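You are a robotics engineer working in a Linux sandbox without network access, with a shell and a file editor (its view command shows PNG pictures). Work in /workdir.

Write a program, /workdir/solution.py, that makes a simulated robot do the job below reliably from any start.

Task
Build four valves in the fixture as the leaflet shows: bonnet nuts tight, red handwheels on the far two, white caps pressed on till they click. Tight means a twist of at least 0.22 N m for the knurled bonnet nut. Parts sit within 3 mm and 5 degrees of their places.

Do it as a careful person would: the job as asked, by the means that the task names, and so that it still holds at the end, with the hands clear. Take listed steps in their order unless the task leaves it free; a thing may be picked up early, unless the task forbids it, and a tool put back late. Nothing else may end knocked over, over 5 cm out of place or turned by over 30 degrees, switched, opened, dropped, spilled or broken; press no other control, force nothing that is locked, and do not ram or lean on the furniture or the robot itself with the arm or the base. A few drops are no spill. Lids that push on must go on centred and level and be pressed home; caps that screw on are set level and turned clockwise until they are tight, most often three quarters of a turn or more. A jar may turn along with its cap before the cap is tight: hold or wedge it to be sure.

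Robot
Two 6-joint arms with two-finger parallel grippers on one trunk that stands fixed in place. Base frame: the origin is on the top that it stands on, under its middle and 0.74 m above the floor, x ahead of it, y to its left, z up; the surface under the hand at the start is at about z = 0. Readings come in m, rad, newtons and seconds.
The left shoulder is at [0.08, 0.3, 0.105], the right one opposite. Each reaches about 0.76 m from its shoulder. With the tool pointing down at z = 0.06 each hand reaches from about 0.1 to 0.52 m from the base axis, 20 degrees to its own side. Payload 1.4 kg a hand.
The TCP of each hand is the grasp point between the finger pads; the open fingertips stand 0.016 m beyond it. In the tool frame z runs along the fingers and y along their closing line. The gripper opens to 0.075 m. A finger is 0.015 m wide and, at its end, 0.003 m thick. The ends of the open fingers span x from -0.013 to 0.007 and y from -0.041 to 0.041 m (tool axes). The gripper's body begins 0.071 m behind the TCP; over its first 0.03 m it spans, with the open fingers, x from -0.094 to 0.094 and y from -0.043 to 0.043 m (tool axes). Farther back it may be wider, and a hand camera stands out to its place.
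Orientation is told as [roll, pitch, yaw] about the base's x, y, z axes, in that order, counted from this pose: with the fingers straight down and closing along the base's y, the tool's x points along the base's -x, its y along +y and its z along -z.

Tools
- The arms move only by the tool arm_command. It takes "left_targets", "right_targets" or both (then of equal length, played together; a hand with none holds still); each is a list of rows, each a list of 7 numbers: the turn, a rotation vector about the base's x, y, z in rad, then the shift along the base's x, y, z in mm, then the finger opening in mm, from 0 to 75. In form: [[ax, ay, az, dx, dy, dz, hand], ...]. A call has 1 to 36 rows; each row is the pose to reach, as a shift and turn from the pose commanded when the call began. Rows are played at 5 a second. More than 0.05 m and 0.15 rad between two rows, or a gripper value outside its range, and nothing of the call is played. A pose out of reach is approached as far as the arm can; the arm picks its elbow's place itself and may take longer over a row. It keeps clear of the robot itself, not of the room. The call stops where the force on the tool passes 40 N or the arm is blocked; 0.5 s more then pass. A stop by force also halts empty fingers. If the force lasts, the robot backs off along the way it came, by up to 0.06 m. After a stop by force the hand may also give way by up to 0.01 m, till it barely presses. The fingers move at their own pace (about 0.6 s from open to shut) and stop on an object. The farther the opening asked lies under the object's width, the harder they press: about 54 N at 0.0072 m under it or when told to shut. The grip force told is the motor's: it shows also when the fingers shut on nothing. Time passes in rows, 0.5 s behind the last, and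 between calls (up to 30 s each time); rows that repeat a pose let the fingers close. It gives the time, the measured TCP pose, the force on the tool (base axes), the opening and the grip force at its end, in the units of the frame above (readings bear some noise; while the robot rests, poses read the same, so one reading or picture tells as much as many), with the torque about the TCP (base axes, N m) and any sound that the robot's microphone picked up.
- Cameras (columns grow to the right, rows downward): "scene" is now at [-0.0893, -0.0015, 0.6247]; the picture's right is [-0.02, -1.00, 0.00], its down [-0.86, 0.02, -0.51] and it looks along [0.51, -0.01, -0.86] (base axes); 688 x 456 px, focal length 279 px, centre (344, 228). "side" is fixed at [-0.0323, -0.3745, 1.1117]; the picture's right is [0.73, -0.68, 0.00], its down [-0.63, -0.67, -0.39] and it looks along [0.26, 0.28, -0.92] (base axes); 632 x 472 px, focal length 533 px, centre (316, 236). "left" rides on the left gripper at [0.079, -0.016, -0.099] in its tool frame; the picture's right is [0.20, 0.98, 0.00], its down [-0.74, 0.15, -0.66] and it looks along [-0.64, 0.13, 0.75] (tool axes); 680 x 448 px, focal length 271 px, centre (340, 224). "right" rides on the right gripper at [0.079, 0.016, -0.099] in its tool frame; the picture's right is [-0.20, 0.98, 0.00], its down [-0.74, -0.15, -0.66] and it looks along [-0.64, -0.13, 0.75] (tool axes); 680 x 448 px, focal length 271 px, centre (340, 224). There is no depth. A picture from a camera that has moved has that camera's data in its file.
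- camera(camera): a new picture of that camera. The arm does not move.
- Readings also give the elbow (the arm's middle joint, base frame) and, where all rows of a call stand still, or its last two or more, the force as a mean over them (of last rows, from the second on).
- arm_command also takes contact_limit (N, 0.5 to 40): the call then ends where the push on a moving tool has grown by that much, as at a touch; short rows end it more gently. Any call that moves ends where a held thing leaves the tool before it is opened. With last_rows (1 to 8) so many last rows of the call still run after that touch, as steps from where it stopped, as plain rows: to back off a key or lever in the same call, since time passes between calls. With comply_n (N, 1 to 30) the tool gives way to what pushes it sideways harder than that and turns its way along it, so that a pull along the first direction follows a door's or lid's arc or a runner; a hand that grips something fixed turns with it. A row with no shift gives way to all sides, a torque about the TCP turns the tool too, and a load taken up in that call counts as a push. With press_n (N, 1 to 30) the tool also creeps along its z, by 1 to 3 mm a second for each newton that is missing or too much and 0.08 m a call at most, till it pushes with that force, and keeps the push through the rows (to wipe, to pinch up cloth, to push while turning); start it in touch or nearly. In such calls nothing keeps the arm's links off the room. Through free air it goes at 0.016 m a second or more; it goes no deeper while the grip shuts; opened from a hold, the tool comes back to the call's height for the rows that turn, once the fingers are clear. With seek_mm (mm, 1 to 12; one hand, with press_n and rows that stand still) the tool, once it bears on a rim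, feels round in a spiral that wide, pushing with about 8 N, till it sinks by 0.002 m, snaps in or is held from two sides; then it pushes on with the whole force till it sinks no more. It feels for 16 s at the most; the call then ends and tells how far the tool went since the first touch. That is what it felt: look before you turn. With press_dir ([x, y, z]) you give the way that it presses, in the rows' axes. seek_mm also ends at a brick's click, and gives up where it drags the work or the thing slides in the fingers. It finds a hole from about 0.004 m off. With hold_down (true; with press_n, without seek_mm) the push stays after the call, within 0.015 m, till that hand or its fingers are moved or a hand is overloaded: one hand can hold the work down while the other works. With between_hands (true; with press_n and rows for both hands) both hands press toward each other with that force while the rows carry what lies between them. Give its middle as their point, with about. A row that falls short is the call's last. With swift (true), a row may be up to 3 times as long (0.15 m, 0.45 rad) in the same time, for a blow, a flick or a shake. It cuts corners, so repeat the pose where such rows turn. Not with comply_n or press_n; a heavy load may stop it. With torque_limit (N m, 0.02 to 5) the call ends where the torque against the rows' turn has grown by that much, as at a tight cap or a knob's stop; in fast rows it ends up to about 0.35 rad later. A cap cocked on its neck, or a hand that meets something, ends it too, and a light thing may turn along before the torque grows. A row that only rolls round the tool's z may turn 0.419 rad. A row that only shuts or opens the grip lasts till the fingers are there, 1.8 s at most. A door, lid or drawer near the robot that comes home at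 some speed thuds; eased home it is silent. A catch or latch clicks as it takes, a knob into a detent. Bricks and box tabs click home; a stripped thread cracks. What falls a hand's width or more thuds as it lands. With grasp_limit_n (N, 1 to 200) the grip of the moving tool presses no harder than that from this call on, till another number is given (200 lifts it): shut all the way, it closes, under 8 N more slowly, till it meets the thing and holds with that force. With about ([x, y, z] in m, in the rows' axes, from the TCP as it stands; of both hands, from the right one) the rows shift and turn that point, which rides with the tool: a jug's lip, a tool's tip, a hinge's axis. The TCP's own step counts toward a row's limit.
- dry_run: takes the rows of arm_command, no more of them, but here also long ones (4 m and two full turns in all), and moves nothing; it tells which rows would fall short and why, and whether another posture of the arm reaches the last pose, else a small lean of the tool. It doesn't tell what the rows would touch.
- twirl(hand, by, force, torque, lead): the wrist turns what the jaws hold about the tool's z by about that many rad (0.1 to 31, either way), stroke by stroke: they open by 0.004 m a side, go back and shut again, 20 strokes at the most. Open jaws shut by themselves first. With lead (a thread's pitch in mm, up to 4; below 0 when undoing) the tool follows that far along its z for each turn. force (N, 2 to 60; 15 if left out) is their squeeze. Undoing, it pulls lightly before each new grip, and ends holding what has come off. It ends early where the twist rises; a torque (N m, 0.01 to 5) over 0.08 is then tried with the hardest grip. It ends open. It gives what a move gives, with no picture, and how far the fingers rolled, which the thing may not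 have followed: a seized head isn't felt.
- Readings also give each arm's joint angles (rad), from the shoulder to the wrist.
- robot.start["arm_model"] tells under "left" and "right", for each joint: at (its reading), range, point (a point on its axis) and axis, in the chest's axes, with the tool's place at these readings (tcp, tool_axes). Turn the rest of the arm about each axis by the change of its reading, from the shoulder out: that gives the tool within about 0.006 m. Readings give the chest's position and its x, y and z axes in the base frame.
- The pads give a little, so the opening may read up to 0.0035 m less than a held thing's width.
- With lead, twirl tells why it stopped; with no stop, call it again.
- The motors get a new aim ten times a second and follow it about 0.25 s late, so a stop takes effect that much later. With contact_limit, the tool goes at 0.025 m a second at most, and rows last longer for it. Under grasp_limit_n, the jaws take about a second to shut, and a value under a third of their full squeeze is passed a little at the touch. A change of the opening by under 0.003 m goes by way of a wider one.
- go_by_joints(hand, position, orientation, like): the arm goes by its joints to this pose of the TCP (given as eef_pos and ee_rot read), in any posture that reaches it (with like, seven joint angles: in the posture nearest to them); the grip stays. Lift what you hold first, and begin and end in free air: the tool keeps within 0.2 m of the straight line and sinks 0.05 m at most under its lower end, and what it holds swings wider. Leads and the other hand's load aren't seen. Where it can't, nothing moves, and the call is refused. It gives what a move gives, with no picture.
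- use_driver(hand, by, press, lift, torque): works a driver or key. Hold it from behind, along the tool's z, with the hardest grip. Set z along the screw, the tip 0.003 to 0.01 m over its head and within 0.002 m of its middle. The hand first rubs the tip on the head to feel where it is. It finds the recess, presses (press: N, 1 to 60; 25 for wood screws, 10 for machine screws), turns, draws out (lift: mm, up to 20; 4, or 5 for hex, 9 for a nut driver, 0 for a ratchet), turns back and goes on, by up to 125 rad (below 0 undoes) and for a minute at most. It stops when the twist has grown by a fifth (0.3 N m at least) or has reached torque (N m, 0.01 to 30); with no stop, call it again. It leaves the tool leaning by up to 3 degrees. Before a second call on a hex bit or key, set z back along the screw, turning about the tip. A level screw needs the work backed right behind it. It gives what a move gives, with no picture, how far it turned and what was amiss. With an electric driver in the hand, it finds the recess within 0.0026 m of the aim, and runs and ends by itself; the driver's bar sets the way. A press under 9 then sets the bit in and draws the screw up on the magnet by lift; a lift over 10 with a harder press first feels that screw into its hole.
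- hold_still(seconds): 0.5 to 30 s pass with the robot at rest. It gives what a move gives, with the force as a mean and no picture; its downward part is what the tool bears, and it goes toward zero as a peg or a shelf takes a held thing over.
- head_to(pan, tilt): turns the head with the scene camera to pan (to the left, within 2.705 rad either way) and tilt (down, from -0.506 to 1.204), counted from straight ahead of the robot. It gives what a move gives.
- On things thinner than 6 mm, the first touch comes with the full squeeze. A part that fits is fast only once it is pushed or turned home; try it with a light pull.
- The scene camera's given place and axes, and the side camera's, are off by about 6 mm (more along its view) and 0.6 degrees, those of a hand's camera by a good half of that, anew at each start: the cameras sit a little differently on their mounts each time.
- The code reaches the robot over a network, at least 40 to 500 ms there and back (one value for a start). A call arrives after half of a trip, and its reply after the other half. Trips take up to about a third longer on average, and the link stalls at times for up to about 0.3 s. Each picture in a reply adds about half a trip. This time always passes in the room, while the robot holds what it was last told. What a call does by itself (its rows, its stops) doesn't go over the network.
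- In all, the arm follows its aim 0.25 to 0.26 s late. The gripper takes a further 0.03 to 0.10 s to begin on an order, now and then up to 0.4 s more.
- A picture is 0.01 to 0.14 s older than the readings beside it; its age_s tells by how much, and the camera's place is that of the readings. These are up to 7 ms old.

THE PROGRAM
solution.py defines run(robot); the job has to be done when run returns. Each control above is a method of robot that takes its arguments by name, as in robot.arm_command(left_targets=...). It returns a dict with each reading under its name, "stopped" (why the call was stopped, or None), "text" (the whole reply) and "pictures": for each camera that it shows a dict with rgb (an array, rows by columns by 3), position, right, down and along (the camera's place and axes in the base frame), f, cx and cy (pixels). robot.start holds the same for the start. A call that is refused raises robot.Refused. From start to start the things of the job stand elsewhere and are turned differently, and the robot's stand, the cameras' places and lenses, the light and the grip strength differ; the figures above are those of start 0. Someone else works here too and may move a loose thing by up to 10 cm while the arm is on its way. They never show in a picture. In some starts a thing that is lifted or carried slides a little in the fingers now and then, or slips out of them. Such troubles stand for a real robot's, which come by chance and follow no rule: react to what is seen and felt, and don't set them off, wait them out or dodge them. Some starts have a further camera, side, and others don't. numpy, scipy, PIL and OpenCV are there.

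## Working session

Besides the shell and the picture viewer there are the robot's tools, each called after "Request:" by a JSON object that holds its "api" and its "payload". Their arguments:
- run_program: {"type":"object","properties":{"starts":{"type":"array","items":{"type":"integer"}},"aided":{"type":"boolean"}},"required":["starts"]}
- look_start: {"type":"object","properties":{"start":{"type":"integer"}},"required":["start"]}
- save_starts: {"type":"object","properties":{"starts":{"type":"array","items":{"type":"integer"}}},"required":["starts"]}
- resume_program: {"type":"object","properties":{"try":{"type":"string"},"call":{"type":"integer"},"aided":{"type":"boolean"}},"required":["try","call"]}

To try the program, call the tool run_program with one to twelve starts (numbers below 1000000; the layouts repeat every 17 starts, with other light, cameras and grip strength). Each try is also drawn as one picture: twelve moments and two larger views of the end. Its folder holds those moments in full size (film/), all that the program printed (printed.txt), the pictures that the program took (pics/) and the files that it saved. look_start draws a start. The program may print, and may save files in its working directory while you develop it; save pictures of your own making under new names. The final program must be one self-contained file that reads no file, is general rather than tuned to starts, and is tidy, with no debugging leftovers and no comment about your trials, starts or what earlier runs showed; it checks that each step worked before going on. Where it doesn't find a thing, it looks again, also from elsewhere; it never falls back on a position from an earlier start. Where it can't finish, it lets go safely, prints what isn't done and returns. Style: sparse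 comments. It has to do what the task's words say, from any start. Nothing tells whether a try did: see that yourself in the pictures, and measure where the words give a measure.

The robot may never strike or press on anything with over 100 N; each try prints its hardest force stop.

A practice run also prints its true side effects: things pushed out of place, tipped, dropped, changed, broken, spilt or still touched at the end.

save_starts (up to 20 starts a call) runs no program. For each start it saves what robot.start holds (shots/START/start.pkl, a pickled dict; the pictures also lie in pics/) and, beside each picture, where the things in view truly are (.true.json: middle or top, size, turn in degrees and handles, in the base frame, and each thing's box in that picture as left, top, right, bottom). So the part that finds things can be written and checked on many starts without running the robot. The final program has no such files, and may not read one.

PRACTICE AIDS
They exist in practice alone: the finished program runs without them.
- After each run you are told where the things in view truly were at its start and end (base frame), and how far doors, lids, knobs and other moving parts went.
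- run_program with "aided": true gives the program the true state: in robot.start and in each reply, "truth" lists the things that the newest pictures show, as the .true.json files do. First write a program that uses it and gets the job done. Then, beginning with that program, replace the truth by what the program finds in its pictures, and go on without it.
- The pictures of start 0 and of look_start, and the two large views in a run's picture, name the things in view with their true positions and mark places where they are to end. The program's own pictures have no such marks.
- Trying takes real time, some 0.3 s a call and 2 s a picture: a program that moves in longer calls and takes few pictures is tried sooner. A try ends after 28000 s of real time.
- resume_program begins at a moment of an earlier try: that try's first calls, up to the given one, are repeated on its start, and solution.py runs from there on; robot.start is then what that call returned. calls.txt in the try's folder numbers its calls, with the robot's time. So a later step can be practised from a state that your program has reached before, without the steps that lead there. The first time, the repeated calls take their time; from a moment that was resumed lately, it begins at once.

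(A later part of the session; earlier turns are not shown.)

```bash
cd /workdir && ls && wc -l src/*.py && cat build.py && cat solution.py | head -50
```

```text
build.py
crop.py
lib
mont.py
pics
runs
shots
show.py
snaps.py
solution.py
src
start0
tmp
  134 src/a_kin.py
  317 src/b_vis.py
  345 src/c_bench.py
  322 src/d_arm.py
  106 src/e_survey.py
  203 src/f_plan.py
  298 src/g_job.py
  154 src/h_main.py
 1879 total
import glob,sys
src=''.join(open(f).read() for f in sorted(glob.glob('/workdir/src/*.py')))
open('/workdir/lib/core.py','w').write(src)
if 'final' in sys.argv:
    open('/workdir/solution.py','w').write(''.join(l for l in src.splitlines(True) if not l.rstrip().endswith('# DEV')))
import os; os.environ['OPENBLAS_NUM_THREADS']='1'
import sys; sys.path.insert(0,'/workdir/lib')
from dbg import *
import core
@guarded
def run(robot):
    core.run(Log(robot))
```

```bash
cd /workdir && cat src/g_job.py src/h_main.py
```

```text
# ---------------------------------------------------------------- handling parts

HOVER, PITCH, TIGHT_NUT, TWIST = 0.095, 0.0015, 0.0567, 0.4


def look_at(arm, thing):
    view = arm.look()
    view.free = view.without(arm.bench.hulls_before(view, thing.middle))
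    return view


def confirm(arm, thing):
    """Looks whether a loose part is still there, and notes where exactly. A pose that fits two pictures is kept."""
    before, view = Thing(thing.kind, thing.T), arm.look()
    place = thing.middle  # DEV
    seen = arm.bench.note(view, thing.middle)
    if thing in arm.bench.loose and not (thing in seen and thing.kind == before.kind and abs(thing.T[:, 2] @ before.T[:, 2]) > 0.95):
        T, share = sharpen(view, before.shape, before.T, view.free, 0.005)
        if share > max(0.6, sharpen(view, thing.shape, thing.T, view.free)[1] * (thing in seen)):
            thing.kind, thing.shape, thing.T, seen = before.kind, before.shape, T, [thing]
            thing.check_side(view, view.free)
    dbg("hover", before.kind, thing in seen, thing.kind, place * 1000, (thing.middle - place) * 1000, thing.merit, "tilt", np.degrees(tilt_of(thing.T)))  # DEV
    snap(view, seen, "hover")  # DEV
    return thing in seen and thing.kind == before.kind


def approach(arm, thing, opening, plan):
    """Brings the hand over a loose part until its camera confirms it. The plan gives a tool pose and what else was
    chosen; its latest result is handed on."""
    looks = 0
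    for _ in range(25):
        tool, *rest = plan()
        if tool is None:
            break
        before = arm.T
        with contextlib.suppress(NoWay):
            arm.hover(tool, max(HOVER, thing.middle[2] + 0.05), opening, back=0.04 * (not thing.upright))
            if looks > 2 or (looks and gap(arm.T[:3, 3], before[:3, 3]) < 0.025):
                return tool, *rest
            looks += 1
            if not confirm(arm, thing):
                thing.merit, thing.failures = thing.merit - 0.3, thing.failures + 2
                raise Trouble("the part is not where it was seen")
    raise NoWay(f"no way to get at the {thing.kind}")


def push_free(arm, thing):
    first, shift = approach(arm, thing, 0.002, lambda: best_push(arm, thing)[1:])
    arm.line(arm.above(first, 0.008))
    arm.settle(first, 0.002, PAD_END, 3)
    arm.line(pose(p=shift) @ arm.aimed(), 0.005)
    thing.T, thing.merit = pose(p=0.85 * shift) @ thing.T, 0.5
    arm.rise(0.07)
    look_near(arm, thing.middle)


def pick(arm, thing, hold):
    tool, lean = thing.T @ hold, 0.007 if abs(thing.T[2, 2]) > 0.93 else 0.03
    grip = axis, place, width = grip_of(thing.shape, hold)
    pad = apply(inv(tool), grip_point(thing, grip, tool[:3, 2]))
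    arm.line(arm.above(tool, 0.012), 0.015)
    view = look_at(arm, thing)
    T, share = sharpen(view, thing.shape, thing.T, view.free, 0.003, lean)
    dbg("close look", (T - thing.T)[:3, 3] * 1000, apply(T, thing.shape.points)[:, 2].min() * 1000, share)  # DEV
    snap(view, [Thing(thing.kind, T)], "close")  # DEV
    if share > 0.35:
        thing.T = T
    elif thing.upright:
        raise Trouble(f"the {thing.kind} is not between the fingers")
    if (thing.kind == "body" or (share > 0.5 and not thing.sure)) and thing.check_side(view, view.free):
        raise Trouble(f"the {thing.kind} faces another way")
    thing.T = arm.bench.grounded(view, thing)
    tool[:3, 3] += grip_point(thing, grip, tool[:3, 2]) - apply(tool, pad)
    arm.line(pose(p=tool[:3, 3] - arm.T[:3, 3]) @ arm.aimed())
    arm.settle(tool, 0.0015, PAD, 3)
    arm.grip(0)
    dbg("grip", arm.width * 1000, (arm.T - tool)[:3, 3] * 1000, arm.q)  # DEV
    if not 0.92 * width - 0.0012 < arm.width < 1.1 * width + 0.002:
        raise Trouble(f"the fingers did not close on the {thing.kind}")
    view = look_at(arm, thing)
    across, point, axis = arm.T[:3, 1], apply(thing.T, axis * place), thing.T[:3, :3] @ axis
    thing.T = moved(thing.T, np.r_[np.cross(across, axis) * (across @ axis), -across * apply(inv(arm.T), point)[1]], point)
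    T, share = max((sharpen(view, thing.shape, thing.T, view.free, 0.0015, lean, way) for way in (across, None)), key=lambda fit: fit[1])
    dbg("held", (T - thing.T)[:3, 3] * 1000, apply(T, thing.shape.points)[:, 2].min() * 1000, tilt_of(T), share)  # DEV
    if share > 0.4:
        thing.T = arm.bench.grounded(view, Thing(thing.kind, T))
    snap(view, [thing], "held")  # DEV
    arm.bench.loose.remove(thing)
    thing.origin, thing.T, arm.held, arm.held_width = thing.T, inv(arm.T) @ thing.T, thing, arm.width
    arm.rise(0.03)


def check_hold(arm, view):
    """Follows the held part if it has slid in the fingers. A cap shows too little of itself to tell a swing."""
    thing, T, axes = arm.held, arm.T @ arm.held.T, arm.T[:3, :3]
    firm = refit(view, thing.shape, T, [0.005, 0.01, 0.01, 0.0005, 0.0004, 0.0005], view.free, axes)
    turns, spread = np.outer([0, -0.12, 0.12, -0.25, 0.25], axes[:, 1]), 0.06
    if thing.kind == "cap":
        turns, spread = turns[:1], 0.01
    elif not thing.shape.round:
        turns = np.vstack([turns, np.outer([-0.12, 0.12, -0.25, 0.25], T[:3, 2])])
    slid = max((refit(view, thing.shape, moved(T, np.r_[vector, 0, 0, 0], apply(arm.T, PAD)),
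                      [0.01, spread, 0.03, 0.002, 0.0004, 0.004], view.free, axes) for vector in turns), key=lambda fit: fit[1])
    T, share, _ = slid if slid[1] > max(0.55, firm[1] + (0.2 if thing.shape.round else 0.12)) else firm
    dbg("hold", firm[1], slid[1], "SLID" * (T is slid[0]), (inv(arm.T) @ T - thing.T)[:3, 3] * 1000, turn_of((inv(arm.T) @ T @ inv(thing.T))[:3, :3]))  # DEV
    snap(view, [Thing(thing.kind, T)] + arm.bench.mounted(), "hold")  # DEV
    thing.T = inv(arm.T) @ T
    return share


def holding(arm, end):
    """The tool pose that gives the held part this pose."""
    return end @ inv(arm.held.T)


def release(arm):
    thing, arm.held = arm.held, None
    thing.T = arm.T @ thing.T
    arm.play([arm.q], thing.shape.width + 0.012)
    return thing


def set_down(arm, end):
    thing = arm.held
    arm.hover(holding(arm, end), HOVER)
    view, middle = arm.look(), apply(end, thing.shape.middle)
    check_hold(arm, view)
    arm.bench.note(view, middle)
    if arm.bench.distance(middle[None])[0] < thing.shape.radius + 0.005:
        raise NoWay("the place is taken")
    tool = holding(arm, end)
    arm.line(lifted(tool, 0.006), 0.012)
    sink(arm, tool[2, 3] - 0.006, 0.005, 0.005)
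    arm.bench.loose.append(release(arm))
    R = turn(unit(np.cross(end[:3, 2], UP)) * tilt_of(end) * (end[2, 2] > 0.78)) @ end[:3, :3]
    thing.T, thing.eye, thing.sure = thing.shape.resting(R, thing.middle), thing.middle + UP, abs(R[2, 2]) < 0.5
    arm.rise(0.045)


def sink(arm, level, push, air):
    """Lowers the held part to a level, or until it stands still with the command leading it by the push. Past the air gap the
    command slants so that the force stays upright. Gives the tool's pose before the last step."""
    lag, give = np.clip(arm.T[2, 3] - arm.aimed()[2, 3], -0.012, 0.002), arm.yielding(arm.held.middle)[1]
    slant = np.clip(-0.7 * give / give[2], -0.5, 0.5) * [1, 1, 0]
    for k, lead in enumerate([push - air, air] + [0] * 10):
        before, start = arm.T, arm.aimed()
        path = between(start, lifted(start, before[2, 3] - lag - push - start[2, 3]), 2)
        arm.follow([path[0], pose(p=slant * lead) @ path[1]])
        dbg("sink", (arm.T[2, 3] - level) * 1000, (arm.T - before)[:3, 3] * 1000, arm.reply[arm.side + "_ft_force"], slant)  # DEV
        if not level < arm.T[2, 3] < before[2, 3] - 0.0012:
            break
    return before if k else arm.T


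def fit_mounted(arm, view, kind, nest, play, height=None):
    """The pose of a part in a nest, with the share of its edges that fit; play is its spread sideways and up."""
    seat = lifted(seat_of(arm.bench, kind, nest), (height or SEATS[kind]) - SEATS[kind])
    free = view.without(arm.bench.hulls_before(view, seat[:3, 3]) + arm.load_hulls(), 2)

    def edges(eye):
        rows = SHAPES[kind].edges(eye)
        for thing in arm.bench.built[nest]:
            if thing.kind != kind:
                T = inv(thing.T) @ seat
                rows = rows[~thing.shape.hides(apply(T, rows[:, :3]), apply(T, eye))]
        return rows

    spread = np.array([0.005, 0.005, 0.02, play[0], play[0], play[1]])
    start, _ = best_shift(view, edges, seat, grid(1.5, 0.5, np.diag(spread[3:])), free)
    T, share, count = fit_edges(view, edges, seat, spread, free, start, reaches=(3, 2, 1.5, 1.5))
    dbg("mounted", kind, nest, (T - seat)[:3, 3] * 1000, tilt_of(T), share, count)  # DEV
    snap(view, [Thing(kind, T)], "mounted")  # DEV
    return T, share * min(1, count / 20)


def insert(arm, end, nest):
    """Lowers the held part into or onto its seat. Where it meets a rim instead, it tries the likeliest place left."""
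    thing, entry = arm.held, ENTRIES[arm.held.kind]
    over = max(entry, TIP - SEATS["nut"] if thing.kind == "nut" else 0)
    arm.hover(holding(arm, end), holding(arm, end)[2, 3] + over + 0.014, leeway=0)
    view = arm.look_at_fixture()
    if check_hold(arm, view) < 0.25 or abs(arm.width - arm.held_width) > 0.003:
        raise Trouble(f"the {thing.kind} has shifted in the fingers")
    for below in arm.bench.built[nest][1::2] or arm.bench.built[nest]:
        guide, share = fit_mounted(arm, view, below.kind, nest, (0.001, 0.0002))
        if share > 0.45:
            end = pose(p=(apply(guide, UP * below.shape.grip) - end[:3, 3]) * [0.6, 0.6, 0]) @ end
            break
    if over > entry:
        high = arm.true_poses([arm.raised(arm.posture(holding(arm, end)), holding(arm, end)[2, 3] + over - 0.008, 0)])[0][0]
        arm.line(high)
        arm.settle(high, 0.0015, thing.T[:3, 3], 4, 0.2)
    tool, foot = holding(arm, end), thing.T[:3, 3]
    arm.line(pose(p=(arm.aimed() - arm.T)[:3, 3] * [1, 1, 0]) @ lifted(tool, entry + 0.004), 0.006)
    offsets, swerve = grid(0.005, 0.00025), np.zeros(3)
    chance = (1 + (gap(offsets @ rot_z(heading(tool[:, 0])) / [0.0022, 0.0018, 1], (0, 0))) ** 2) ** -2
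    catch, tries = {"nut": (0.0014, 22), "body": (0.0026, 10)}.get(thing.kind, (0.0026, 14))
    for k in range(tries):
        aim = offsets[cv2.GaussianBlur(chance.reshape(41, 41), (0, 0), 2).argmax()]
        arm.settle(pose(p=aim - swerve) @ lifted(tool, entry + 0.003), 0.0007, foot, 4, 0.2)
        above, start = arm.aimed(), apply(arm.T, foot)
        dbg("aligned", k, aim * 1000, (start - end[:3, 3]) * 1000)  # DEV
        touch = apply(sink(arm, tool[2, 3] - 0.008, 0.008, 0.004), foot)
        dbg("sunk", (apply(arm.T, foot) - end[:3, 3]) * 1000, (touch - end[:3, 3]) * 1000)  # DEV
        if apply(arm.T, foot)[2] - end[2, 3] < (0.008 if thing.kind == "body" else 0.005):
            return
        chance *= 1 - 0.8 * np.exp(-(gap(offsets, touch - end[:3, 3]) / catch) ** 2)
        swerve += ((touch - start) * [1, 1, 0] - swerve) / min(k + 2, 4)
        arm.line(lifted(above, 0.001), 0.005)
    raise Trouble(f"the {thing.kind} does not go into its seat")


def press_home(arm):
    """Pushes the held cap straight down, harder each time, until it clicks."""
    foot, start = arm.held.T[:3, 3], inverse(arm.side, arm.aim)
    place = apply(arm.T, foot)
    for force in (3, 6, 10, 14, 18):
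        if not arm.clicked and gap(apply(arm.T, foot), place) < 0.003:
            arm.play([start - arm.yielding(foot)[0] * force * share for share in (0.8, 1)])
            dbg("press", force, (apply(arm.T, foot) - place) * 1000, arm.clicked)  # DEV
    if not arm.clicked:
        raise Trouble("the cap does not click")


def stroke_turns(arm, nest):
    """Tool orientations of the longest clockwise stroke about a nest's axis."""
    centre, best = seat_of(arm.bench, "nut", nest)[:3, 3] + UP * 0.006, []
    yaws = turn((heading(centre - BASES[arm.side]) - np.arange(-16, 17) * 0.14)[:, None] * UP)
    for lean in (0.1, 0.05, 0.15, 0, 0.2, 0.25, 0.3, 0.35, 0.4, 0.45, 0.5):
        R = yaws @ rot_y(-lean) @ DOWN
        good = np.isfinite(hold_costs(arm, poses(R, centre - R @ PAD), 0.05, 0.008, arm.bench.built[nest]))
        for run in np.split(np.arange(len(R)), np.flatnonzero(~good)):
            best = R[run[1:]] if len(run) - 1 > 1.1 * len(best) else best
    return best


def twist(arm):
    return arm.reply[arm.side + "_torque"][2]


def regrip(arm, stroke, index, lags):
    """Swings the open fingers round a nut to one pose of the stroke and shuts them there."""
    here = (stroke[:, :3, 1] @ arm.T[:3, 1]).argmax()
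    way = np.linspace(here, index, abs(here - index) + 1).astype(int)
    arm.follow(pose(p=-np.mean(lags, 0)) @ stroke[way], 0.05)
    lags.append((arm.T - arm.aimed())[:3, 3])
    arm.settle(stroke[index], 0.0013, PAD, 2)
    arm.grip(0)
    if abs(arm.width - SHAPES["nut"].width) > 0.004:
        raise Trouble("the fingers did not close on the nut")


def tighten(arm, centre, idle):
    """Turns the gripped nut on slowly; tells whether the twist, less that of free turning, reached its mark."""
    start = lifted(arm.aimed(), -0.008)
    for angle in np.arange(1, 11) * 0.05:
        arm.follow([moved(start, np.r_[0, 0, -angle, 0, 0, 0], centre)] * 2)
        dbg("tighten", angle, twist(arm), idle, (apply(arm.T, PAD) - centre) * 1000, arm.q[5])  # DEV
        if twist(arm) - idle > TWIST:
            return True
    return False


def screw_down(arm, nest):
    """Turns a nut stroke by stroke until the twist rises, then takes a fresh grip and tightens it."""
    nut, R = arm.bench.built[nest][-1], stroke_turns(arm, nest)
    if len(R) < 6:
        raise Trouble("no room to turn the nut")
    centre, middle = nut.T[:3, 3] + UP * 0.0095, len(R) // 2 - 2
    start = pose(R[middle], centre - R[middle] @ PAD)
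    arm.hover(start, TIP + 0.02, 0.05, 0)
    arm.look_at_fixture()
    arm.line(start)
    lags, idle, turned, free = [(arm.T - arm.aimed())[:3, 3]], [], 0.0, True
    if nut.failures:
        # It may have started cocked: back it off first.
        stroke = poses(R, centre - R @ PAD)
        regrip(arm, stroke, len(R) - 1, lags)
        arm.follow(pose(p=-np.mean(lags, 0)) @ stroke[::-1])
        arm.play([arm.q], 0.05)
    while not nut.fast:
        if turned > 60:
            raise Trouble("the nut does not get tight")
        stroke = poses(R, centre - R @ PAD)
        regrip(arm, stroke, 0 if free else middle, lags)
        start = arm.T
        if free:
            free = arm.follow(pose(p=-np.mean(lags, 0) - UP * 0.005) @ stroke, torque_limit=0.15)
            idle += [twist(arm)] * free
        else:
            nut.fast, free = tighten(arm, centre, np.median(idle or [0.2])), True
        angle = (heading(start[:, 1]) - heading(arm.T[:, 1]) + 0.5) % (2 * np.pi) - 0.5
        nut.T[2, 3] = max(TIGHT_NUT, nut.T[2, 3] - angle * PITCH / 2 / np.pi)
        turned, centre = turned + max(angle, 1), nut.T[:3, 3] + UP * 0.0095
        dbg("stroke", len(R), turned, free, arm.width * 1000, (apply(arm.T, PAD) - centre) * 1000, twist(arm))  # DEV
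        arm.play([arm.q], 0.05)


# ---------------------------------------------------------------- the job

STEPS = [(0, "body", range(4)), (1, "spindle", range(4)), (2, "nut", range(4)), (3, "red wheel", (0, 1)),
         (3, "blue wheel", (2, 3)), (4, "cap", range(4))]
NEST_NAMES = ["far left", "far right", "near left", "near right"]


def seated(arm, nest, height=None):
    """Draws the hand back and looks whether the top part of a nest sits in its place."""
    thing = arm.bench.built[nest][-1]
    for rise in (0.05, 0.015, 0.015):
        arm.rise(rise)
        thing.T, thing.merit = fit_mounted(arm, arm.look_at_fixture(), thing.kind, nest, (0.0007, 0.003), height)
        if thing.merit > 0.4 and abs(thing.T[2, 3] - (height or SEATS[thing.kind])) < 0.0035:
            return True
    return False


def mount(arm, end, nest):
    arm.clicked = False
    insert(arm, end, nest)
    if arm.held.kind == "cap":
        press_home(arm)
    thing = release(arm)
    thing.T, thing.fast = seat_of(arm.bench, thing.kind, nest), thing.kind != "nut"
    arm.bench.built[nest].append(thing)
    if not (seated(arm, nest) or (thing.kind == "cap" and arm.clicked)):
        arm.bench.loose.append(arm.bench.built[nest].pop())
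        raise Trouble(f"the {thing.kind} does not sit right")
    thing.failures = 0


def fetch(arm, thing, nests):
    """Takes a loose part into a nest, or a stage nearer to one."""
    def plan():
        moves = plan_with(arm, thing, nests)
        return (thing.T @ moves[0][1], *moves[0][1:]) if moves else (None,)

    if plan()[0] is None:
        dbg("PUSH")  # DEV
        thing.failures += 0.7
        return push_free(arm, thing)
    tool, hold, end, nest = approach(arm, thing, span(thing), plan)
    dbg("plan", nest, end[:3, 3] * 1000, "lean", -tool[2, 0], -(end @ hold)[2, 0], "tilt", np.degrees(tilt_of(thing.T)), np.degrees(tilt_of(end)))  # DEV
    pick(arm, thing, hold)
    if nest is None:
        thing.failures += 0.5
        return set_down(arm, end)
    return mount(arm, end, nest)


def fasten(arm, nut, nests):
    screw_down(arm, nests[0])
    if not seated(arm, nests[0], TIGHT_NUT):
        nut.fast = False
        raise Trouble("the nut has not gone down")


def recover(arm):
    """Lifts the hand clear after a trouble, puts down what it holds and looks at the place again."""
    for _ in range(8):
        try:
            place = arm.T[:3, 3]
            arm.play([arm.q], None if arm.held else arm.width + 0.012 * (arm.opening < 0.005))
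            with contextlib.suppress(Trouble):
                arm.rise(max(0.135 - place[2], 0.01) if place[2] > 0.06 else 0.05)
            if not arm.held:
                return look_near(arm, place)
            moves = relay(arm, Thing(arm.held.kind, arm.T @ arm.held.T), [0], [inv(arm.held.T)], 0)
            return set_down(arm, moves[0][2] if moves else arm.held.origin)
        except Trouble as trouble:
            dbg("TROUBLE in recover", trouble)  # DEV
            print(f"{arm.side} arm: {trouble}")
    raise Trouble(f"the {arm.side} arm cannot free itself")


def search(bench, attempt):
    """Looks for parts with the head, then with each hand, from other places at each attempt."""
    for arm in bench.arms:
        arm.park()
    if attempt % 3 == 0:
        look_round(bench.arms[0].robot, bench)
    else:
        for arm in bench.arms:
            sweep(arm, *{1: (0.0, -1.3), 2: (0.6, 1.3), 4: (0.6, -1.3), 5: (0.3, 0.0)}[attempt])
    for thing in bench.loose:
        thing.failures *= 0.9


def do_step(bench, level, kind, nests):
    searches = 0
    for arm in bench.arms:
        arm.barred.clear()
    for _ in range(60):
        checkpoint(bench)  # DEV
        for arm in bench.arms:
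            arm.drift = np.eye(4)
        todo = [nest for nest in nests if not all(thing.fast for thing in bench.built[nest])]
        if todo:
            arm = max(bench.arms, key=lambda arm: len(stroke_turns(arm, todo[0])) - 5 * arm.parked())
            work, thing = fasten, bench.built[todo[0]][-1]
        else:
            todo = [nest for nest in nests if len(bench.built[nest]) <= level]
            if not todo:
                return
            work, (arm, thing) = fetch, choose(bench, kind, todo)
        if thing.failures >= PATIENCE if thing else searches >= 6:
            break
        try:
            dbg(work.__name__.upper(), *((arm.side, kind, thing.middle * 1000) if thing else ("SEARCH", kind, [t.middle.round(3) for t in bench.loose if t.kind == kind])))  # DEV
            if thing:
                arm.other.park()
                work(arm, thing, todo)
            else:
                searches += 1
                search(bench, searches - 1)
        except Trouble as trouble:
            dbg("TROUBLE", trouble)  # DEV
            print(f"{trouble}; trying again")
            if thing:
                thing.failures += 1
            for arm in bench.arms:
                if not arm.parked():
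                    recover(arm)
    raise Trouble(f"not every {kind} could be found and fitted")


def report(bench):
    for level, kind, nests in STEPS:
        missing = [NEST_NAMES[nest] for nest in nests if not bench or sum(thing.fast for thing in bench.built[nest]) <= level]
        print(f"{kind}: " + ("NOT DONE at " + ", ".join(missing) if missing else "done"))


def run(robot):
    arms, bench = [Arm(robot, side) for side in BASES], None
    try:
        bench = open_bench(robot, arms)
        look_round(robot, bench)
        for arm in arms:
            calibrate(arm)
            sweep(arm)
        for step in STEPS:
            do_step(bench, *step)
    except (Trouble, robot.Refused) as trouble:
        dbg("GIVING UP", trouble)  # DEV
        print(f"giving up: {trouble}")
    for arm in arms if bench else ():
        with contextlib.suppress(Trouble, robot.Refused):
            if arm.held:
                recover(arm)
            arm.park()
    report(bench)
```

```bash
cd /workdir && cat src/d_arm.py src/e_survey.py
```

```text
# ---------------------------------------------------------------- one arm

STIFFNESS = np.array([80, 80, 80, 10, 10, 10])
ERROR_MEAN = np.array([0, -0.015, 0] + [0] * 9)
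ERROR_SPREAD = np.array([0.008, 0.01, 0.02, 0.015, 0.015, 0.008] + [0.01] * 3 + [0.06] * 3)


class Trouble(Exception):
    """A step went wrong and has to be tried afresh."""


class NoWay(Trouble):
    """The arm cannot get there, and has not moved."""


def sag(q):
    return np.sin(q @ np.array([[0, 0, 0], [1, 1, 0], [0, 1, 0], [0, 1, 0], [0, 0, 1], [0, 0, 0]])) @ \
        np.array([[0, 0.006, 0, 0, 0, 0], [0, 0, 0, -0.01, 0, 0], [0, 0, 0, 0, -0.008, 0]])


class Arm:
    """Poses are true ones, in the bench's frame. The arm's errors (base pose, joint zeros) are learnt from pictures
    of the fixture."""

    def __init__(self, robot, side):
        self.robot, self.side, self.outward = robot, side, 1 if side == "left" else -1
        self.bench = self.held = self.held_width = None
        self.clicked, self.barred = False, []
        self.read(robot.start)
        self.aim, self.opening = self.reading, min(self.width, 0.075)
        self.mount = self.told_mount = inv(self.reading) @ View(robot.start["pictures"][side]).T
        self.sightings, self.drift = [], np.eye(4)
        self.use_errors(ERROR_MEAN)
        self.rest = np.array([1.65 * self.outward, 0.2, -0.15, -0.15, 0, 0])

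    def read(self, reply):
        self.reply = reply
        for sound in re.findall("snap|click|pop", str(reply.get("heard"))):
            self.clicked = sound != "pop"
        self.reading = pose(Rotation.from_euler("xyz", reply[self.side + "_ee_rot"]).as_matrix() @ DOWN, reply[self.side + "_eef_pos"])
        self.q, self.width = inverse(self.side, self.reading), reply[self.side + "_gripper_width"]

    def use_errors(self, errors):
        self.errors, self.base = errors, moved(np.eye(4), errors[:6], BASES[self.side] * [1, 1, 0] + [0.25, 0, 0])

    def true_poses(self, postures):
        postures = np.asarray(postures)
        T, joints = chain(self.side, postures + self.errors[6:] + sag(postures))
        return self.drift @ self.base @ T, apply(self.drift @ self.base, joints)

    @property
    def T(self):
        return self.true_poses([self.q])[0][0]

    @property
    def other(self):
        return next(arm for arm in self.bench.arms if arm is not self)

    def joint_places(self, q):
        return self.true_poses([q])[1][0]

    def foot(self):
        return apply(self.base, BASES[self.side]) * [1, 1, 0]

    def load_hulls(self):
        return [apply(self.T, hull) for hull in self.held.hulls()] if self.held else []

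    def posture(self, T):
        q = inverse(self.side, inv(self.drift @ self.base) @ np.asarray(T)) - self.errors[6:]
        return q - sag(q - sag(q))

    def learn(self, camera):
        self.sightings.append((self.q, camera @ inv(self.mount)))
        postures, seen = (np.array(column) for column in zip(*self.sightings))

        def misfit(errors):
            self.use_errors(errors)
            T = self.true_poses(postures)[0]
            return np.r_[turn_of(T[:, :3, :3] @ seen[:, :3, :3].transpose(0, 2, 1)).ravel() / 0.004,
                         (T - seen)[:, :3, 3].ravel() / 0.001, (errors - ERROR_MEAN) / ERROR_SPREAD]

        self.drift = np.eye(4)
        self.use_errors(least_squares(misfit, self.errors, x_scale=ERROR_SPREAD, loss="soft_l1", f_scale=2, max_nfev=20).x)

    # ---- seeing

    def look(self):
        """A picture from the hand's camera, taken once the arm has come to rest."""
        for _ in range(4):
            view = View(self.robot.camera(camera=self.side)["pictures"][self.side])
            reading = view.T @ inv(self.told_mount)
            if np.linalg.norm((reading - self.reading)[:3, 3]) < 0.0009:
                break
            self.reading, self.q = reading, inverse(self.side, reading)
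        view.T = self.mount
        view.free = view.without(hand_hulls(self.width), 2)
        view.T = self.T @ self.mount
        return view

    def fit_mount(self):
        """Finds where the camera sits on the hand from the outline of the open fingers."""
        view = View(self.robot.camera(camera=self.side)["pictures"][self.side])
        view.T = np.eye(4)
        rows = open_finger_edges(self.width)
        shifts = grid(12, 1, np.diag([0.001, 0.001, 0.0022]))
        start, _ = best_shift(view, lambda eye: rows, inv(self.mount), shifts, view.free)
        T, share, _ = fit_edges(view, lambda eye: rows, inv(self.mount), [0.004] * 3 + [0.002, 0.002, 0.005], view.free,
                                start, np.zeros(3))
        return share, inv(T)

    def sight_fixture(self, view, rough=False):
        """The camera's true pose as the fixture's blocks show it, or None."""
        hulls = [hull for thing in self.bench.mounted() + self.bench.loose for hull in thing.hulls()]
        free = view.without(hulls + self.load_hulls())
        leans = sorted(grid(0.06, 0.06, np.eye(3)), key=np.linalg.norm)
        tries = [(leans[0], 0.008)] * (not rough) + [(lean, 0.04) for lean in leans[:7]] + [(1.7 * lean, 0.08) for lean in leans] * rough
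        best = (None, 0.5, 0)
        for lean, reach in tries:
            guess = moved(self.bench.fixture, np.r_[lean, 0, 0, 0], view.T[:3, 3])
            start, _ = best_shift(view, block_edges, guess, grid(reach, 0.002), free)
            fit = fit_edges(view, block_edges, self.bench.fixture, np.repeat([0.1, 0.03] if rough else [0.01, 0.003], 3), free,
                            start, self.T[:3, 3], (10, 8, 6) * rough + (4, 3, 2, 1.5, 1.5))
            if fit[1] > best[1] and fit[2] > 35:
                best = fit
            if best[1] > 0.68:
                break
        return None if best[0] is None else self.bench.fixture @ inv(best[0]) @ view.T

    def look_at_fixture(self):
        """A picture whose pose, like the arm's from now on, is set right by the fixture if it shows."""
        view = self.look()
        camera = self.sight_fixture(view)
        dbg("sight", None if camera is None else (apply(camera @ inv(view.T), self.T[:3, 3]) - self.T[:3, 3]) * 1000)  # DEV
        if camera is not None:
            self.drift, view.T = camera @ inv(view.T) @ self.drift, camera
        return view

    # ---- moving

    def rows(self, path):
        turns, shifts = turn_of(path[:, :3, :3] @ self.aim[:3, :3].T), path[:, :3, 3] - self.aim[:3, 3]
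        return np.c_[turns, shifts * 1000, np.full(len(path), self.opening * 1000)]

    def rehearse(self, postures, opening):
        """How many of the postures the robot would get through, as it keeps clear of itself with the fingers as they are."""
        if opening and abs(opening - self.width) > 0.004:
            self.grip(opening)
        rows = self.rows(chain(self.side, postures)[0])
        for last, row in zip(rows, rows[1:]):
            axis = unit(row[:3])
            row[:3] += 2 * np.pi * axis * np.round((last - row)[:3] @ axis / (2 * np.pi))
        short = re.search(r"short: row (\d+)", self.robot.dry_run(**{self.side + "_targets": rows.tolist()})["text"])
        return int(short[1]) - 1 if short else len(rows)

    def play(self, postures, opening=None, **options):
        """Sends one row per posture; tells whether all of them ran."""
        self.opening = self.opening if opening is None else min(opening, 0.075)
        path, last = [], self.aim
        for T in chain(self.side, np.asarray(postures))[0]:
            steps = max(np.linalg.norm(T[:3, 3] - last[:3, 3]) / 0.048, np.linalg.norm(turn_of(T[:3, :3] @ last[:3, :3].T)) / 0.145)
            path += between(last, T, int(steps) + 1)
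            last = T
        for k in range(0, len(path), 36):
            rows = self.rows(np.array(path[k:k + 36])).tolist()
            self.read(self.robot.arm_command(**{self.side + "_targets": rows}, **options))
            stopped = self.reply["stopped"] or "out of reach" in self.reply["text"]
            self.aim = self.reading if stopped else path[k:k + 36][-1]
            if self.held and (self.width < 0.002 or "left the tool" in str(stopped)):
                kind, self.held = self.held.kind, None
                raise Trouble(f"the {kind} slipped out of the fingers")
            if stopped:
                return False
        return True

    def aimed(self):
        return self.true_poses([inverse(self.side, self.aim)])[0][0]

    def follow(self, path, opening=None, **options):
        postures = self.posture(path)
        if slack(postures).min() < -0.01:
            raise Trouble("the way is out of reach")
        return self.play(postures, opening, **options)

    def line(self, T, step=0.01, opening=None, **options):
        start = self.aimed()
        return self.follow(between(start, T, int(np.linalg.norm(T[:3, 3] - start[:3, 3]) / step) + 1), opening, **options)

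    def grip(self, opening, **options):
        return self.play([inverse(self.side, self.aim)], opening, **options)

    def settle(self, T, tolerance, point, tries, height_weight=0.6):
        """Nudges the command until a point of the tool is where the pose has it, for the joints stick and give."""
        for _ in range(tries):
            miss = apply(T, point) - apply(self.T, point)
            if np.linalg.norm(miss * [1, 1, height_weight]) < tolerance:
                return
            if (self.T - self.aimed())[2, 3] > max(0.008, 0.026 * gap(self.T[:3, 3], BASES[self.side])):
                raise Trouble("the hand is blocked")
            self.follow([pose(p=miss * 0.85) @ self.aimed()])

    def room(self, postures, width, ignore=()):
        """For each posture the hand's distance from things and from the table, and the arm's from the rest of the robot."""
        T, joints = self.true_poses(postures)
        balls = hand_balls(width, self.mount[:, 3])
        if self.held and not ignore:
            balls = np.vstack([np.pad(apply(self.held.T, self.held.shape.points[::5]), ((0, 0), (0, 1))), balls])
        points, radii = placed(T, balls[:, :3]), balls[:, 3]
        nearest = self.bench.distance(points, ignore) - radii
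        for a, b, radius in arm_rods(self.other.joint_places(self.other.rest)) + arm_rods(joints[:, None])[:2] + [self.bench.post()]:
            nearest = np.minimum(nearest, 3 * (rod_distance(points, a, b) - radius - radii))
        return nearest.min(1), (points[..., 2] - radii).min(1), self.apart(postures, width)

    def apart(self, postures, width):
        """The distance of the hand and the forearm from the rest of the robot, about as its own guard reckons it."""
        T, joints = chain(self.side, np.asarray(postures))
        balls = hand_balls(width, self.mount[:, 3])
        balls = balls[balls[:, 2] < -0.01]
        limb = np.hstack([placed(T, balls[:, :3]), np.linspace(joints[:, 2], joints[:, 3], 5, axis=1)])
        rods = arm_rods(chain(self.other.side, self.other.rest[None])[1])[1:] + [(*POST, 0.028)]
        for base in BASES.values():
            rods += [(base - 0.025 * UP, base, 0.046), (base - [0, 0.07, 0.065], base + [0, 0.07, -0.065], 0.036)]
        return np.min([(rod_distance(limb, a, b) - radius - np.r_[balls[:, 3], [0.06] * 5]).min(1) for a, b, radius in rods], 0)

    def raised(self, q, height, leeway=0.12):
        """A posture near q with the hand at that height: the tool leans, and draws in, as far as needed."""
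        T = self.true_poses([q])[0][0]
        if T[2, 3] >= height:
            return q
        outward, across = rot_z(q[0]).T[:2]
        tries = np.array(sorted(itertools.product(np.arange(0, 0.7, 0.03), np.arange(0, leeway + 0.001, 0.015)),
                                key=lambda t: t[0] + 14 * t[1]))
        postures = self.posture(poses(turn(-tries[:, :1] * across) @ T[:3, :3], [*T[:2, 3], height] - tries[:, 1:] * outward))
        good = slack(postures) > 0.015
        return postures[good.argmax()] if good.any() else q

    def ways(self, start, goal):
        for height in (0.09, 0.12, 0.15, 0.18, 0.21)[bool(self.held):]:
            a, b = self.raised(start, height), self.raised(goal, height)
            yield [start, a, b, goal]
        for shoulder in (0.1, 0.45):
            c, d = (np.array([q[0], shoulder, -0.15 - shoulder, -0.1, 0, q[5]]) for q in (a, b))
            yield from ([start, a, (c + d) / 2, b, goal], [start, a, c, d, b, goal], [start, a, c * 0.7, d * 0.7, b, goal])
        low = [self.raised(q, 0.09) for q in (start, goal)]
        for k, change in enumerate(np.random.default_rng(0).normal(0, [0.3, 0.2, 0.2, 0.1, 0.1, 0.7], (60, 2, 6))):
            yield [start, low[0], *np.clip([a, b] + change * (1 + k % 3) / 2, LOW + 0.05, HIGH - 0.05), low[1], goal]

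    def clear_ways(self, goal, width):
        """Ways over and around things to a posture, in fine steps: those with room to spare, then the narrow ones."""
        narrow = []
        for way in self.ways(inverse(self.side, self.aim), goal):
            fine = np.vstack([np.linspace(p, q, 2 + int(np.abs(p - q).max() / 0.03)) for p, q in zip(way, way[1:])])
            room = (np.transpose(self.room(fine, width)) * [1, 1, 0.6]).min(1)
            T = chain(self.side, fine)[0]
            ends = [room[k] + 0.25 * np.linalg.norm(T[:, :3, 3] - T[k, :3, 3], axis=1) - 0.004 for k in (0, -1)]
            spare = (room - np.minimum(np.minimum(*ends), 0.018)).min()
            if spare >= 0:
                yield fine
            elif room.min() > min(room[0] - 0.002, room[-1] - 0.002, 0.005):
                narrow.append((spare, fine))
        yield from (fine for _, fine in sorted(narrow, key=lambda way: -way[0]))

    def paced(self, fine):
        T = chain(self.side, fine)[0]
        shifts = np.linalg.norm(np.diff(T[:, :3, 3], axis=0), axis=1)
        turns = np.linalg.norm(turn_of(T[1:, :3, :3] @ T[:-1, :3, :3].transpose(0, 2, 1)), axis=1)
        stride = 0.018 if self.held else 0.04
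        rows = np.r_[0, np.cumsum(np.max([shifts / stride, turns / 0.14, np.abs(np.diff(fine, axis=0)).max(1) / 0.2], 0) + 1e-9)]
        ticks = np.r_[np.arange(0.5, rows[-1] - 1.3, 1), np.maximum(rows[-1] - [1.0, 0.45, 0.12, 0], 0)]
        return np.transpose([np.interp(ticks, rows, angles) for angles in fine.T])

    def travel(self, goal, opening=None, then=None):
        """Goes to a posture, provided that the arm can also go on from there to the next one."""
        if slack(goal) < -0.01:
            raise NoWay("the place is out of reach")
        onward = np.linspace(goal, goal if then is None else then, 4)
        for fine in itertools.islice(self.clear_ways(goal, max(self.width, opening or 0)), 10):
            way = self.paced(fine)
            trial = np.vstack([way[::1 + len(way) // 32], onward])
            count = self.rehearse(trial, opening) if self.room(trial, self.width)[2].min() < 0.085 else len(trial)
            if count == len(trial):
                if not self.play(way, opening):
                    raise Trouble("the arm was stopped on its way")
                return
            if count >= len(trial) - 6:
                break
        self.barred.append(onward[-1])
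        raise NoWay("no clear way")

    def above(self, tool, height):
        """The pose that much higher; where the robot's own body is close, it is reached along the fingers."""
        upward, backward = lifted(tool, height), tool @ pose(p=UP * height / min(tool[2, 2], -0.5))
        apart = self.apart(self.posture([upward, backward]), self.width)
        return backward if apart[0] + 0.002 < min(apart[1], 0.045) else upward

    def hover(self, tool, height, opening=None, leeway=0.12, back=0.0):
        """Goes to a height over a tool pose, or over a point so far behind it."""
        behind = tool @ pose(p=-UP * back)
        low, high = self.posture([tool, lifted(self.above(behind, 0.05), -0.05)])
        if slack(low) < 0:
            raise NoWay("the place is out of reach")
        self.travel(self.raised(high if slack(high) > 0.02 else low, height, leeway), opening, low)

    def rise(self, height):
        below = self.posture(lifted(self.above(self.aimed(), height), -height))
        goal = self.true_poses([self.raised(below, self.T[2, 3] + height)])[0][0]
        if not (self.line(goal, 0.012) or self.line(goal, 0.006)):
            raise Trouble("the hand is caught")

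    def yielding(self, point):
        """How far the joints, and a point of the tool with them, give for each newton that pushes the point up."""
        places = placed(self.true_poses(self.q + np.eye(7, 6) * 1e-5)[0], point[None])[:, 0]
        levers = (places[:6] - places[6]) / 1e-5
        return levers[:, 2] / STIFFNESS, levers[:, 2] / STIFFNESS @ levers

    def parked(self):
        return np.abs(self.q - self.rest).max() < 0.1

    def park(self):
        if not self.parked():
            self.travel(self.rest)


# ---------------------------------------------------------------- first look round


def blocks_in_view(arm, T):
    """For tool poses, how many of the fixture's blocks the hand's camera sees beside the fingers."""
    cameras = T @ arm.mount
    local = np.einsum("nji,nbj->nbi", cameras[:, :3, :3], apply(arm.bench.fixture, BLOCKS.mean(1)) - cameras[:, None, :3, 3])
    u, v = np.abs(local[..., 0] / local[..., 2]), local[..., 1] / local[..., 2]
    return ((local[..., 2] > 0) & (u < 1.15) & (v > -0.76) & (v < np.minimum(u - 0.35, 0.3))).sum(1)


def lookout(bearing, reach=0.0, roll=0.0):
    """A posture with the hand high over the bench."""
    return np.array([bearing, reach - 0.2, 0.32 - 1.3 * reach, -0.2, 0, roll])


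def head_view(robot, pan, tilt):
    robot.head_to(pan=float(pan), tilt=tilt)
    return View(robot.camera(camera="scene")["pictures"]["scene"])


def open_bench(robot, arms):
    """Swings both arms aside, high over the parts, and finds the fixture and the leaflet with the head's camera."""
    for arm in arms:
        up, high, aside = arm.raised(arm.q, 0.15), lookout(arm.q[0]), lookout(arm.rest[0] / 2)
        arm.play(np.vstack([np.linspace(arm.q, up, 3)[1:], np.linspace(up, high, 7)[1:]]), 0.075)
        fits = [arm.fit_mount()]
        for q in (aside, arm.rest):
            arm.play(np.linspace(arm.q, q, 8)[1:])
            if max(fit[0] for fit in fits) < 0.85:
                fits.append(arm.fit_mount())
        arm.mount = max(fits, key=lambda fit: fit[0])[1]
    for pan in (0, 0.6, -0.6):
        view = head_view(robot, pan, 0.95)
        fixture, score = find_pattern(view, np.log(view.soft.min(2) + 15), BLOCKS, 5)
        if score > 0.5:
            break
    else:
        raise Trouble("the fixture is not in sight")
    view = head_view(robot, np.arctan2(fixture[1, 3], fixture[0, 3] + 0.3), 0.85)
    start, _ = best_shift(view, block_edges, fixture, grid(0.02, 0.002), view.free)
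    bench = Bench(fit_edges(view, block_edges, start, [1e-5, 1e-5, 0.03, 0.01, 0.01, 1e-6], view.free, reaches=(1.5, 1.5))[0])
    bench.arms = arms
    for arm in arms:
        arm.bench = bench
    bench.note_leaflet(view)
    bench.note_rack(view)
    bench.note(view)
    return bench


def look_round(robot, bench):
    for pan in (-0.6, 0.6, 0):
        bench.note(head_view(robot, pan, 1.15))


def visit(arm, q, opening=None):
    """Goes to a posture for a look, if there is room; tells whether it did."""
    if np.min(arm.room([q], arm.width)) > 0.025:
        with contextlib.suppress(NoWay):
            arm.travel(q, opening)
            return True
    return False


def calibrate(arm):
    """Shows the fixture to the hand's camera in postures that differ as much as may be, and learns the arm's errors."""
    low, high = [-2, -0.3, -0.9, -0.5, -0.3, -1.7], [2, 0.8, 0.5, -0.1, 0.3, 1.7]
    postures = np.random.default_rng(1).uniform(low, high, (6000, 6))
    T = arm.true_poses(postures)[0]
    distance = gap((T @ arm.mount)[:, :3, 3], arm.bench.fixture[:3, 3])
    good = (T[:, 2, 3] > 0.125) & (T[:, 2, 3] < 0.21) & (T[:, 2, 2] < -0.9) & (T[:, 0, 3] > 0.12)
    good &= blocks_in_view(arm, T) >= 11
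    postures = postures[good][np.argsort(distance[good])[:150]]
    postures = postures[np.min(arm.room(postures, 0.075), 0) > 0.045]
    chosen = [postures[0]]
    while len(chosen) < 10:
        apart = np.linalg.norm((postures[:, None] - np.array(chosen)) * [2, 1, 1, 2, 2, 1], axis=2).min(1)
        chosen.append(postures[apart.argmax()])
    for q in sorted(chosen[:6], key=lambda q: -arm.outward * (q[0] + q[5])) + chosen[6:]:
        if len(arm.sightings) == 6:
            break
        camera = arm.sight_fixture(arm.look(), rough=True) if visit(arm, q, 0.01) else None
        if camera is not None:
            arm.learn(camera)
    if len(arm.sightings) < 3:
        raise Trouble(f"the {arm.side} hand's camera does not find the fixture")


def sweep(arm, reach=0.0, roll=1.3):
    """Looks over one arm's side of the bench with its hand's camera."""
    for bearing in np.linspace(-1.25, 1.7, 7):
        if visit(arm, lookout(arm.outward * bearing, reach, -arm.outward * roll), 0.01):
            arm.bench.note(arm.look())
    arm.park()


def look_near(arm, place):
    """Looks at a place from high up and from two sides."""
    base = BASES[arm.side]
    bearing = np.clip(heading(place - base) * arm.outward, -1.25, 2) * arm.outward
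    for roll in (1.3, -1.3):
        if visit(arm, lookout(bearing, np.clip(4 * (gap(place, base) - 0.28), 0, 0.8), roll)):
            arm.bench.note(arm.look())
```

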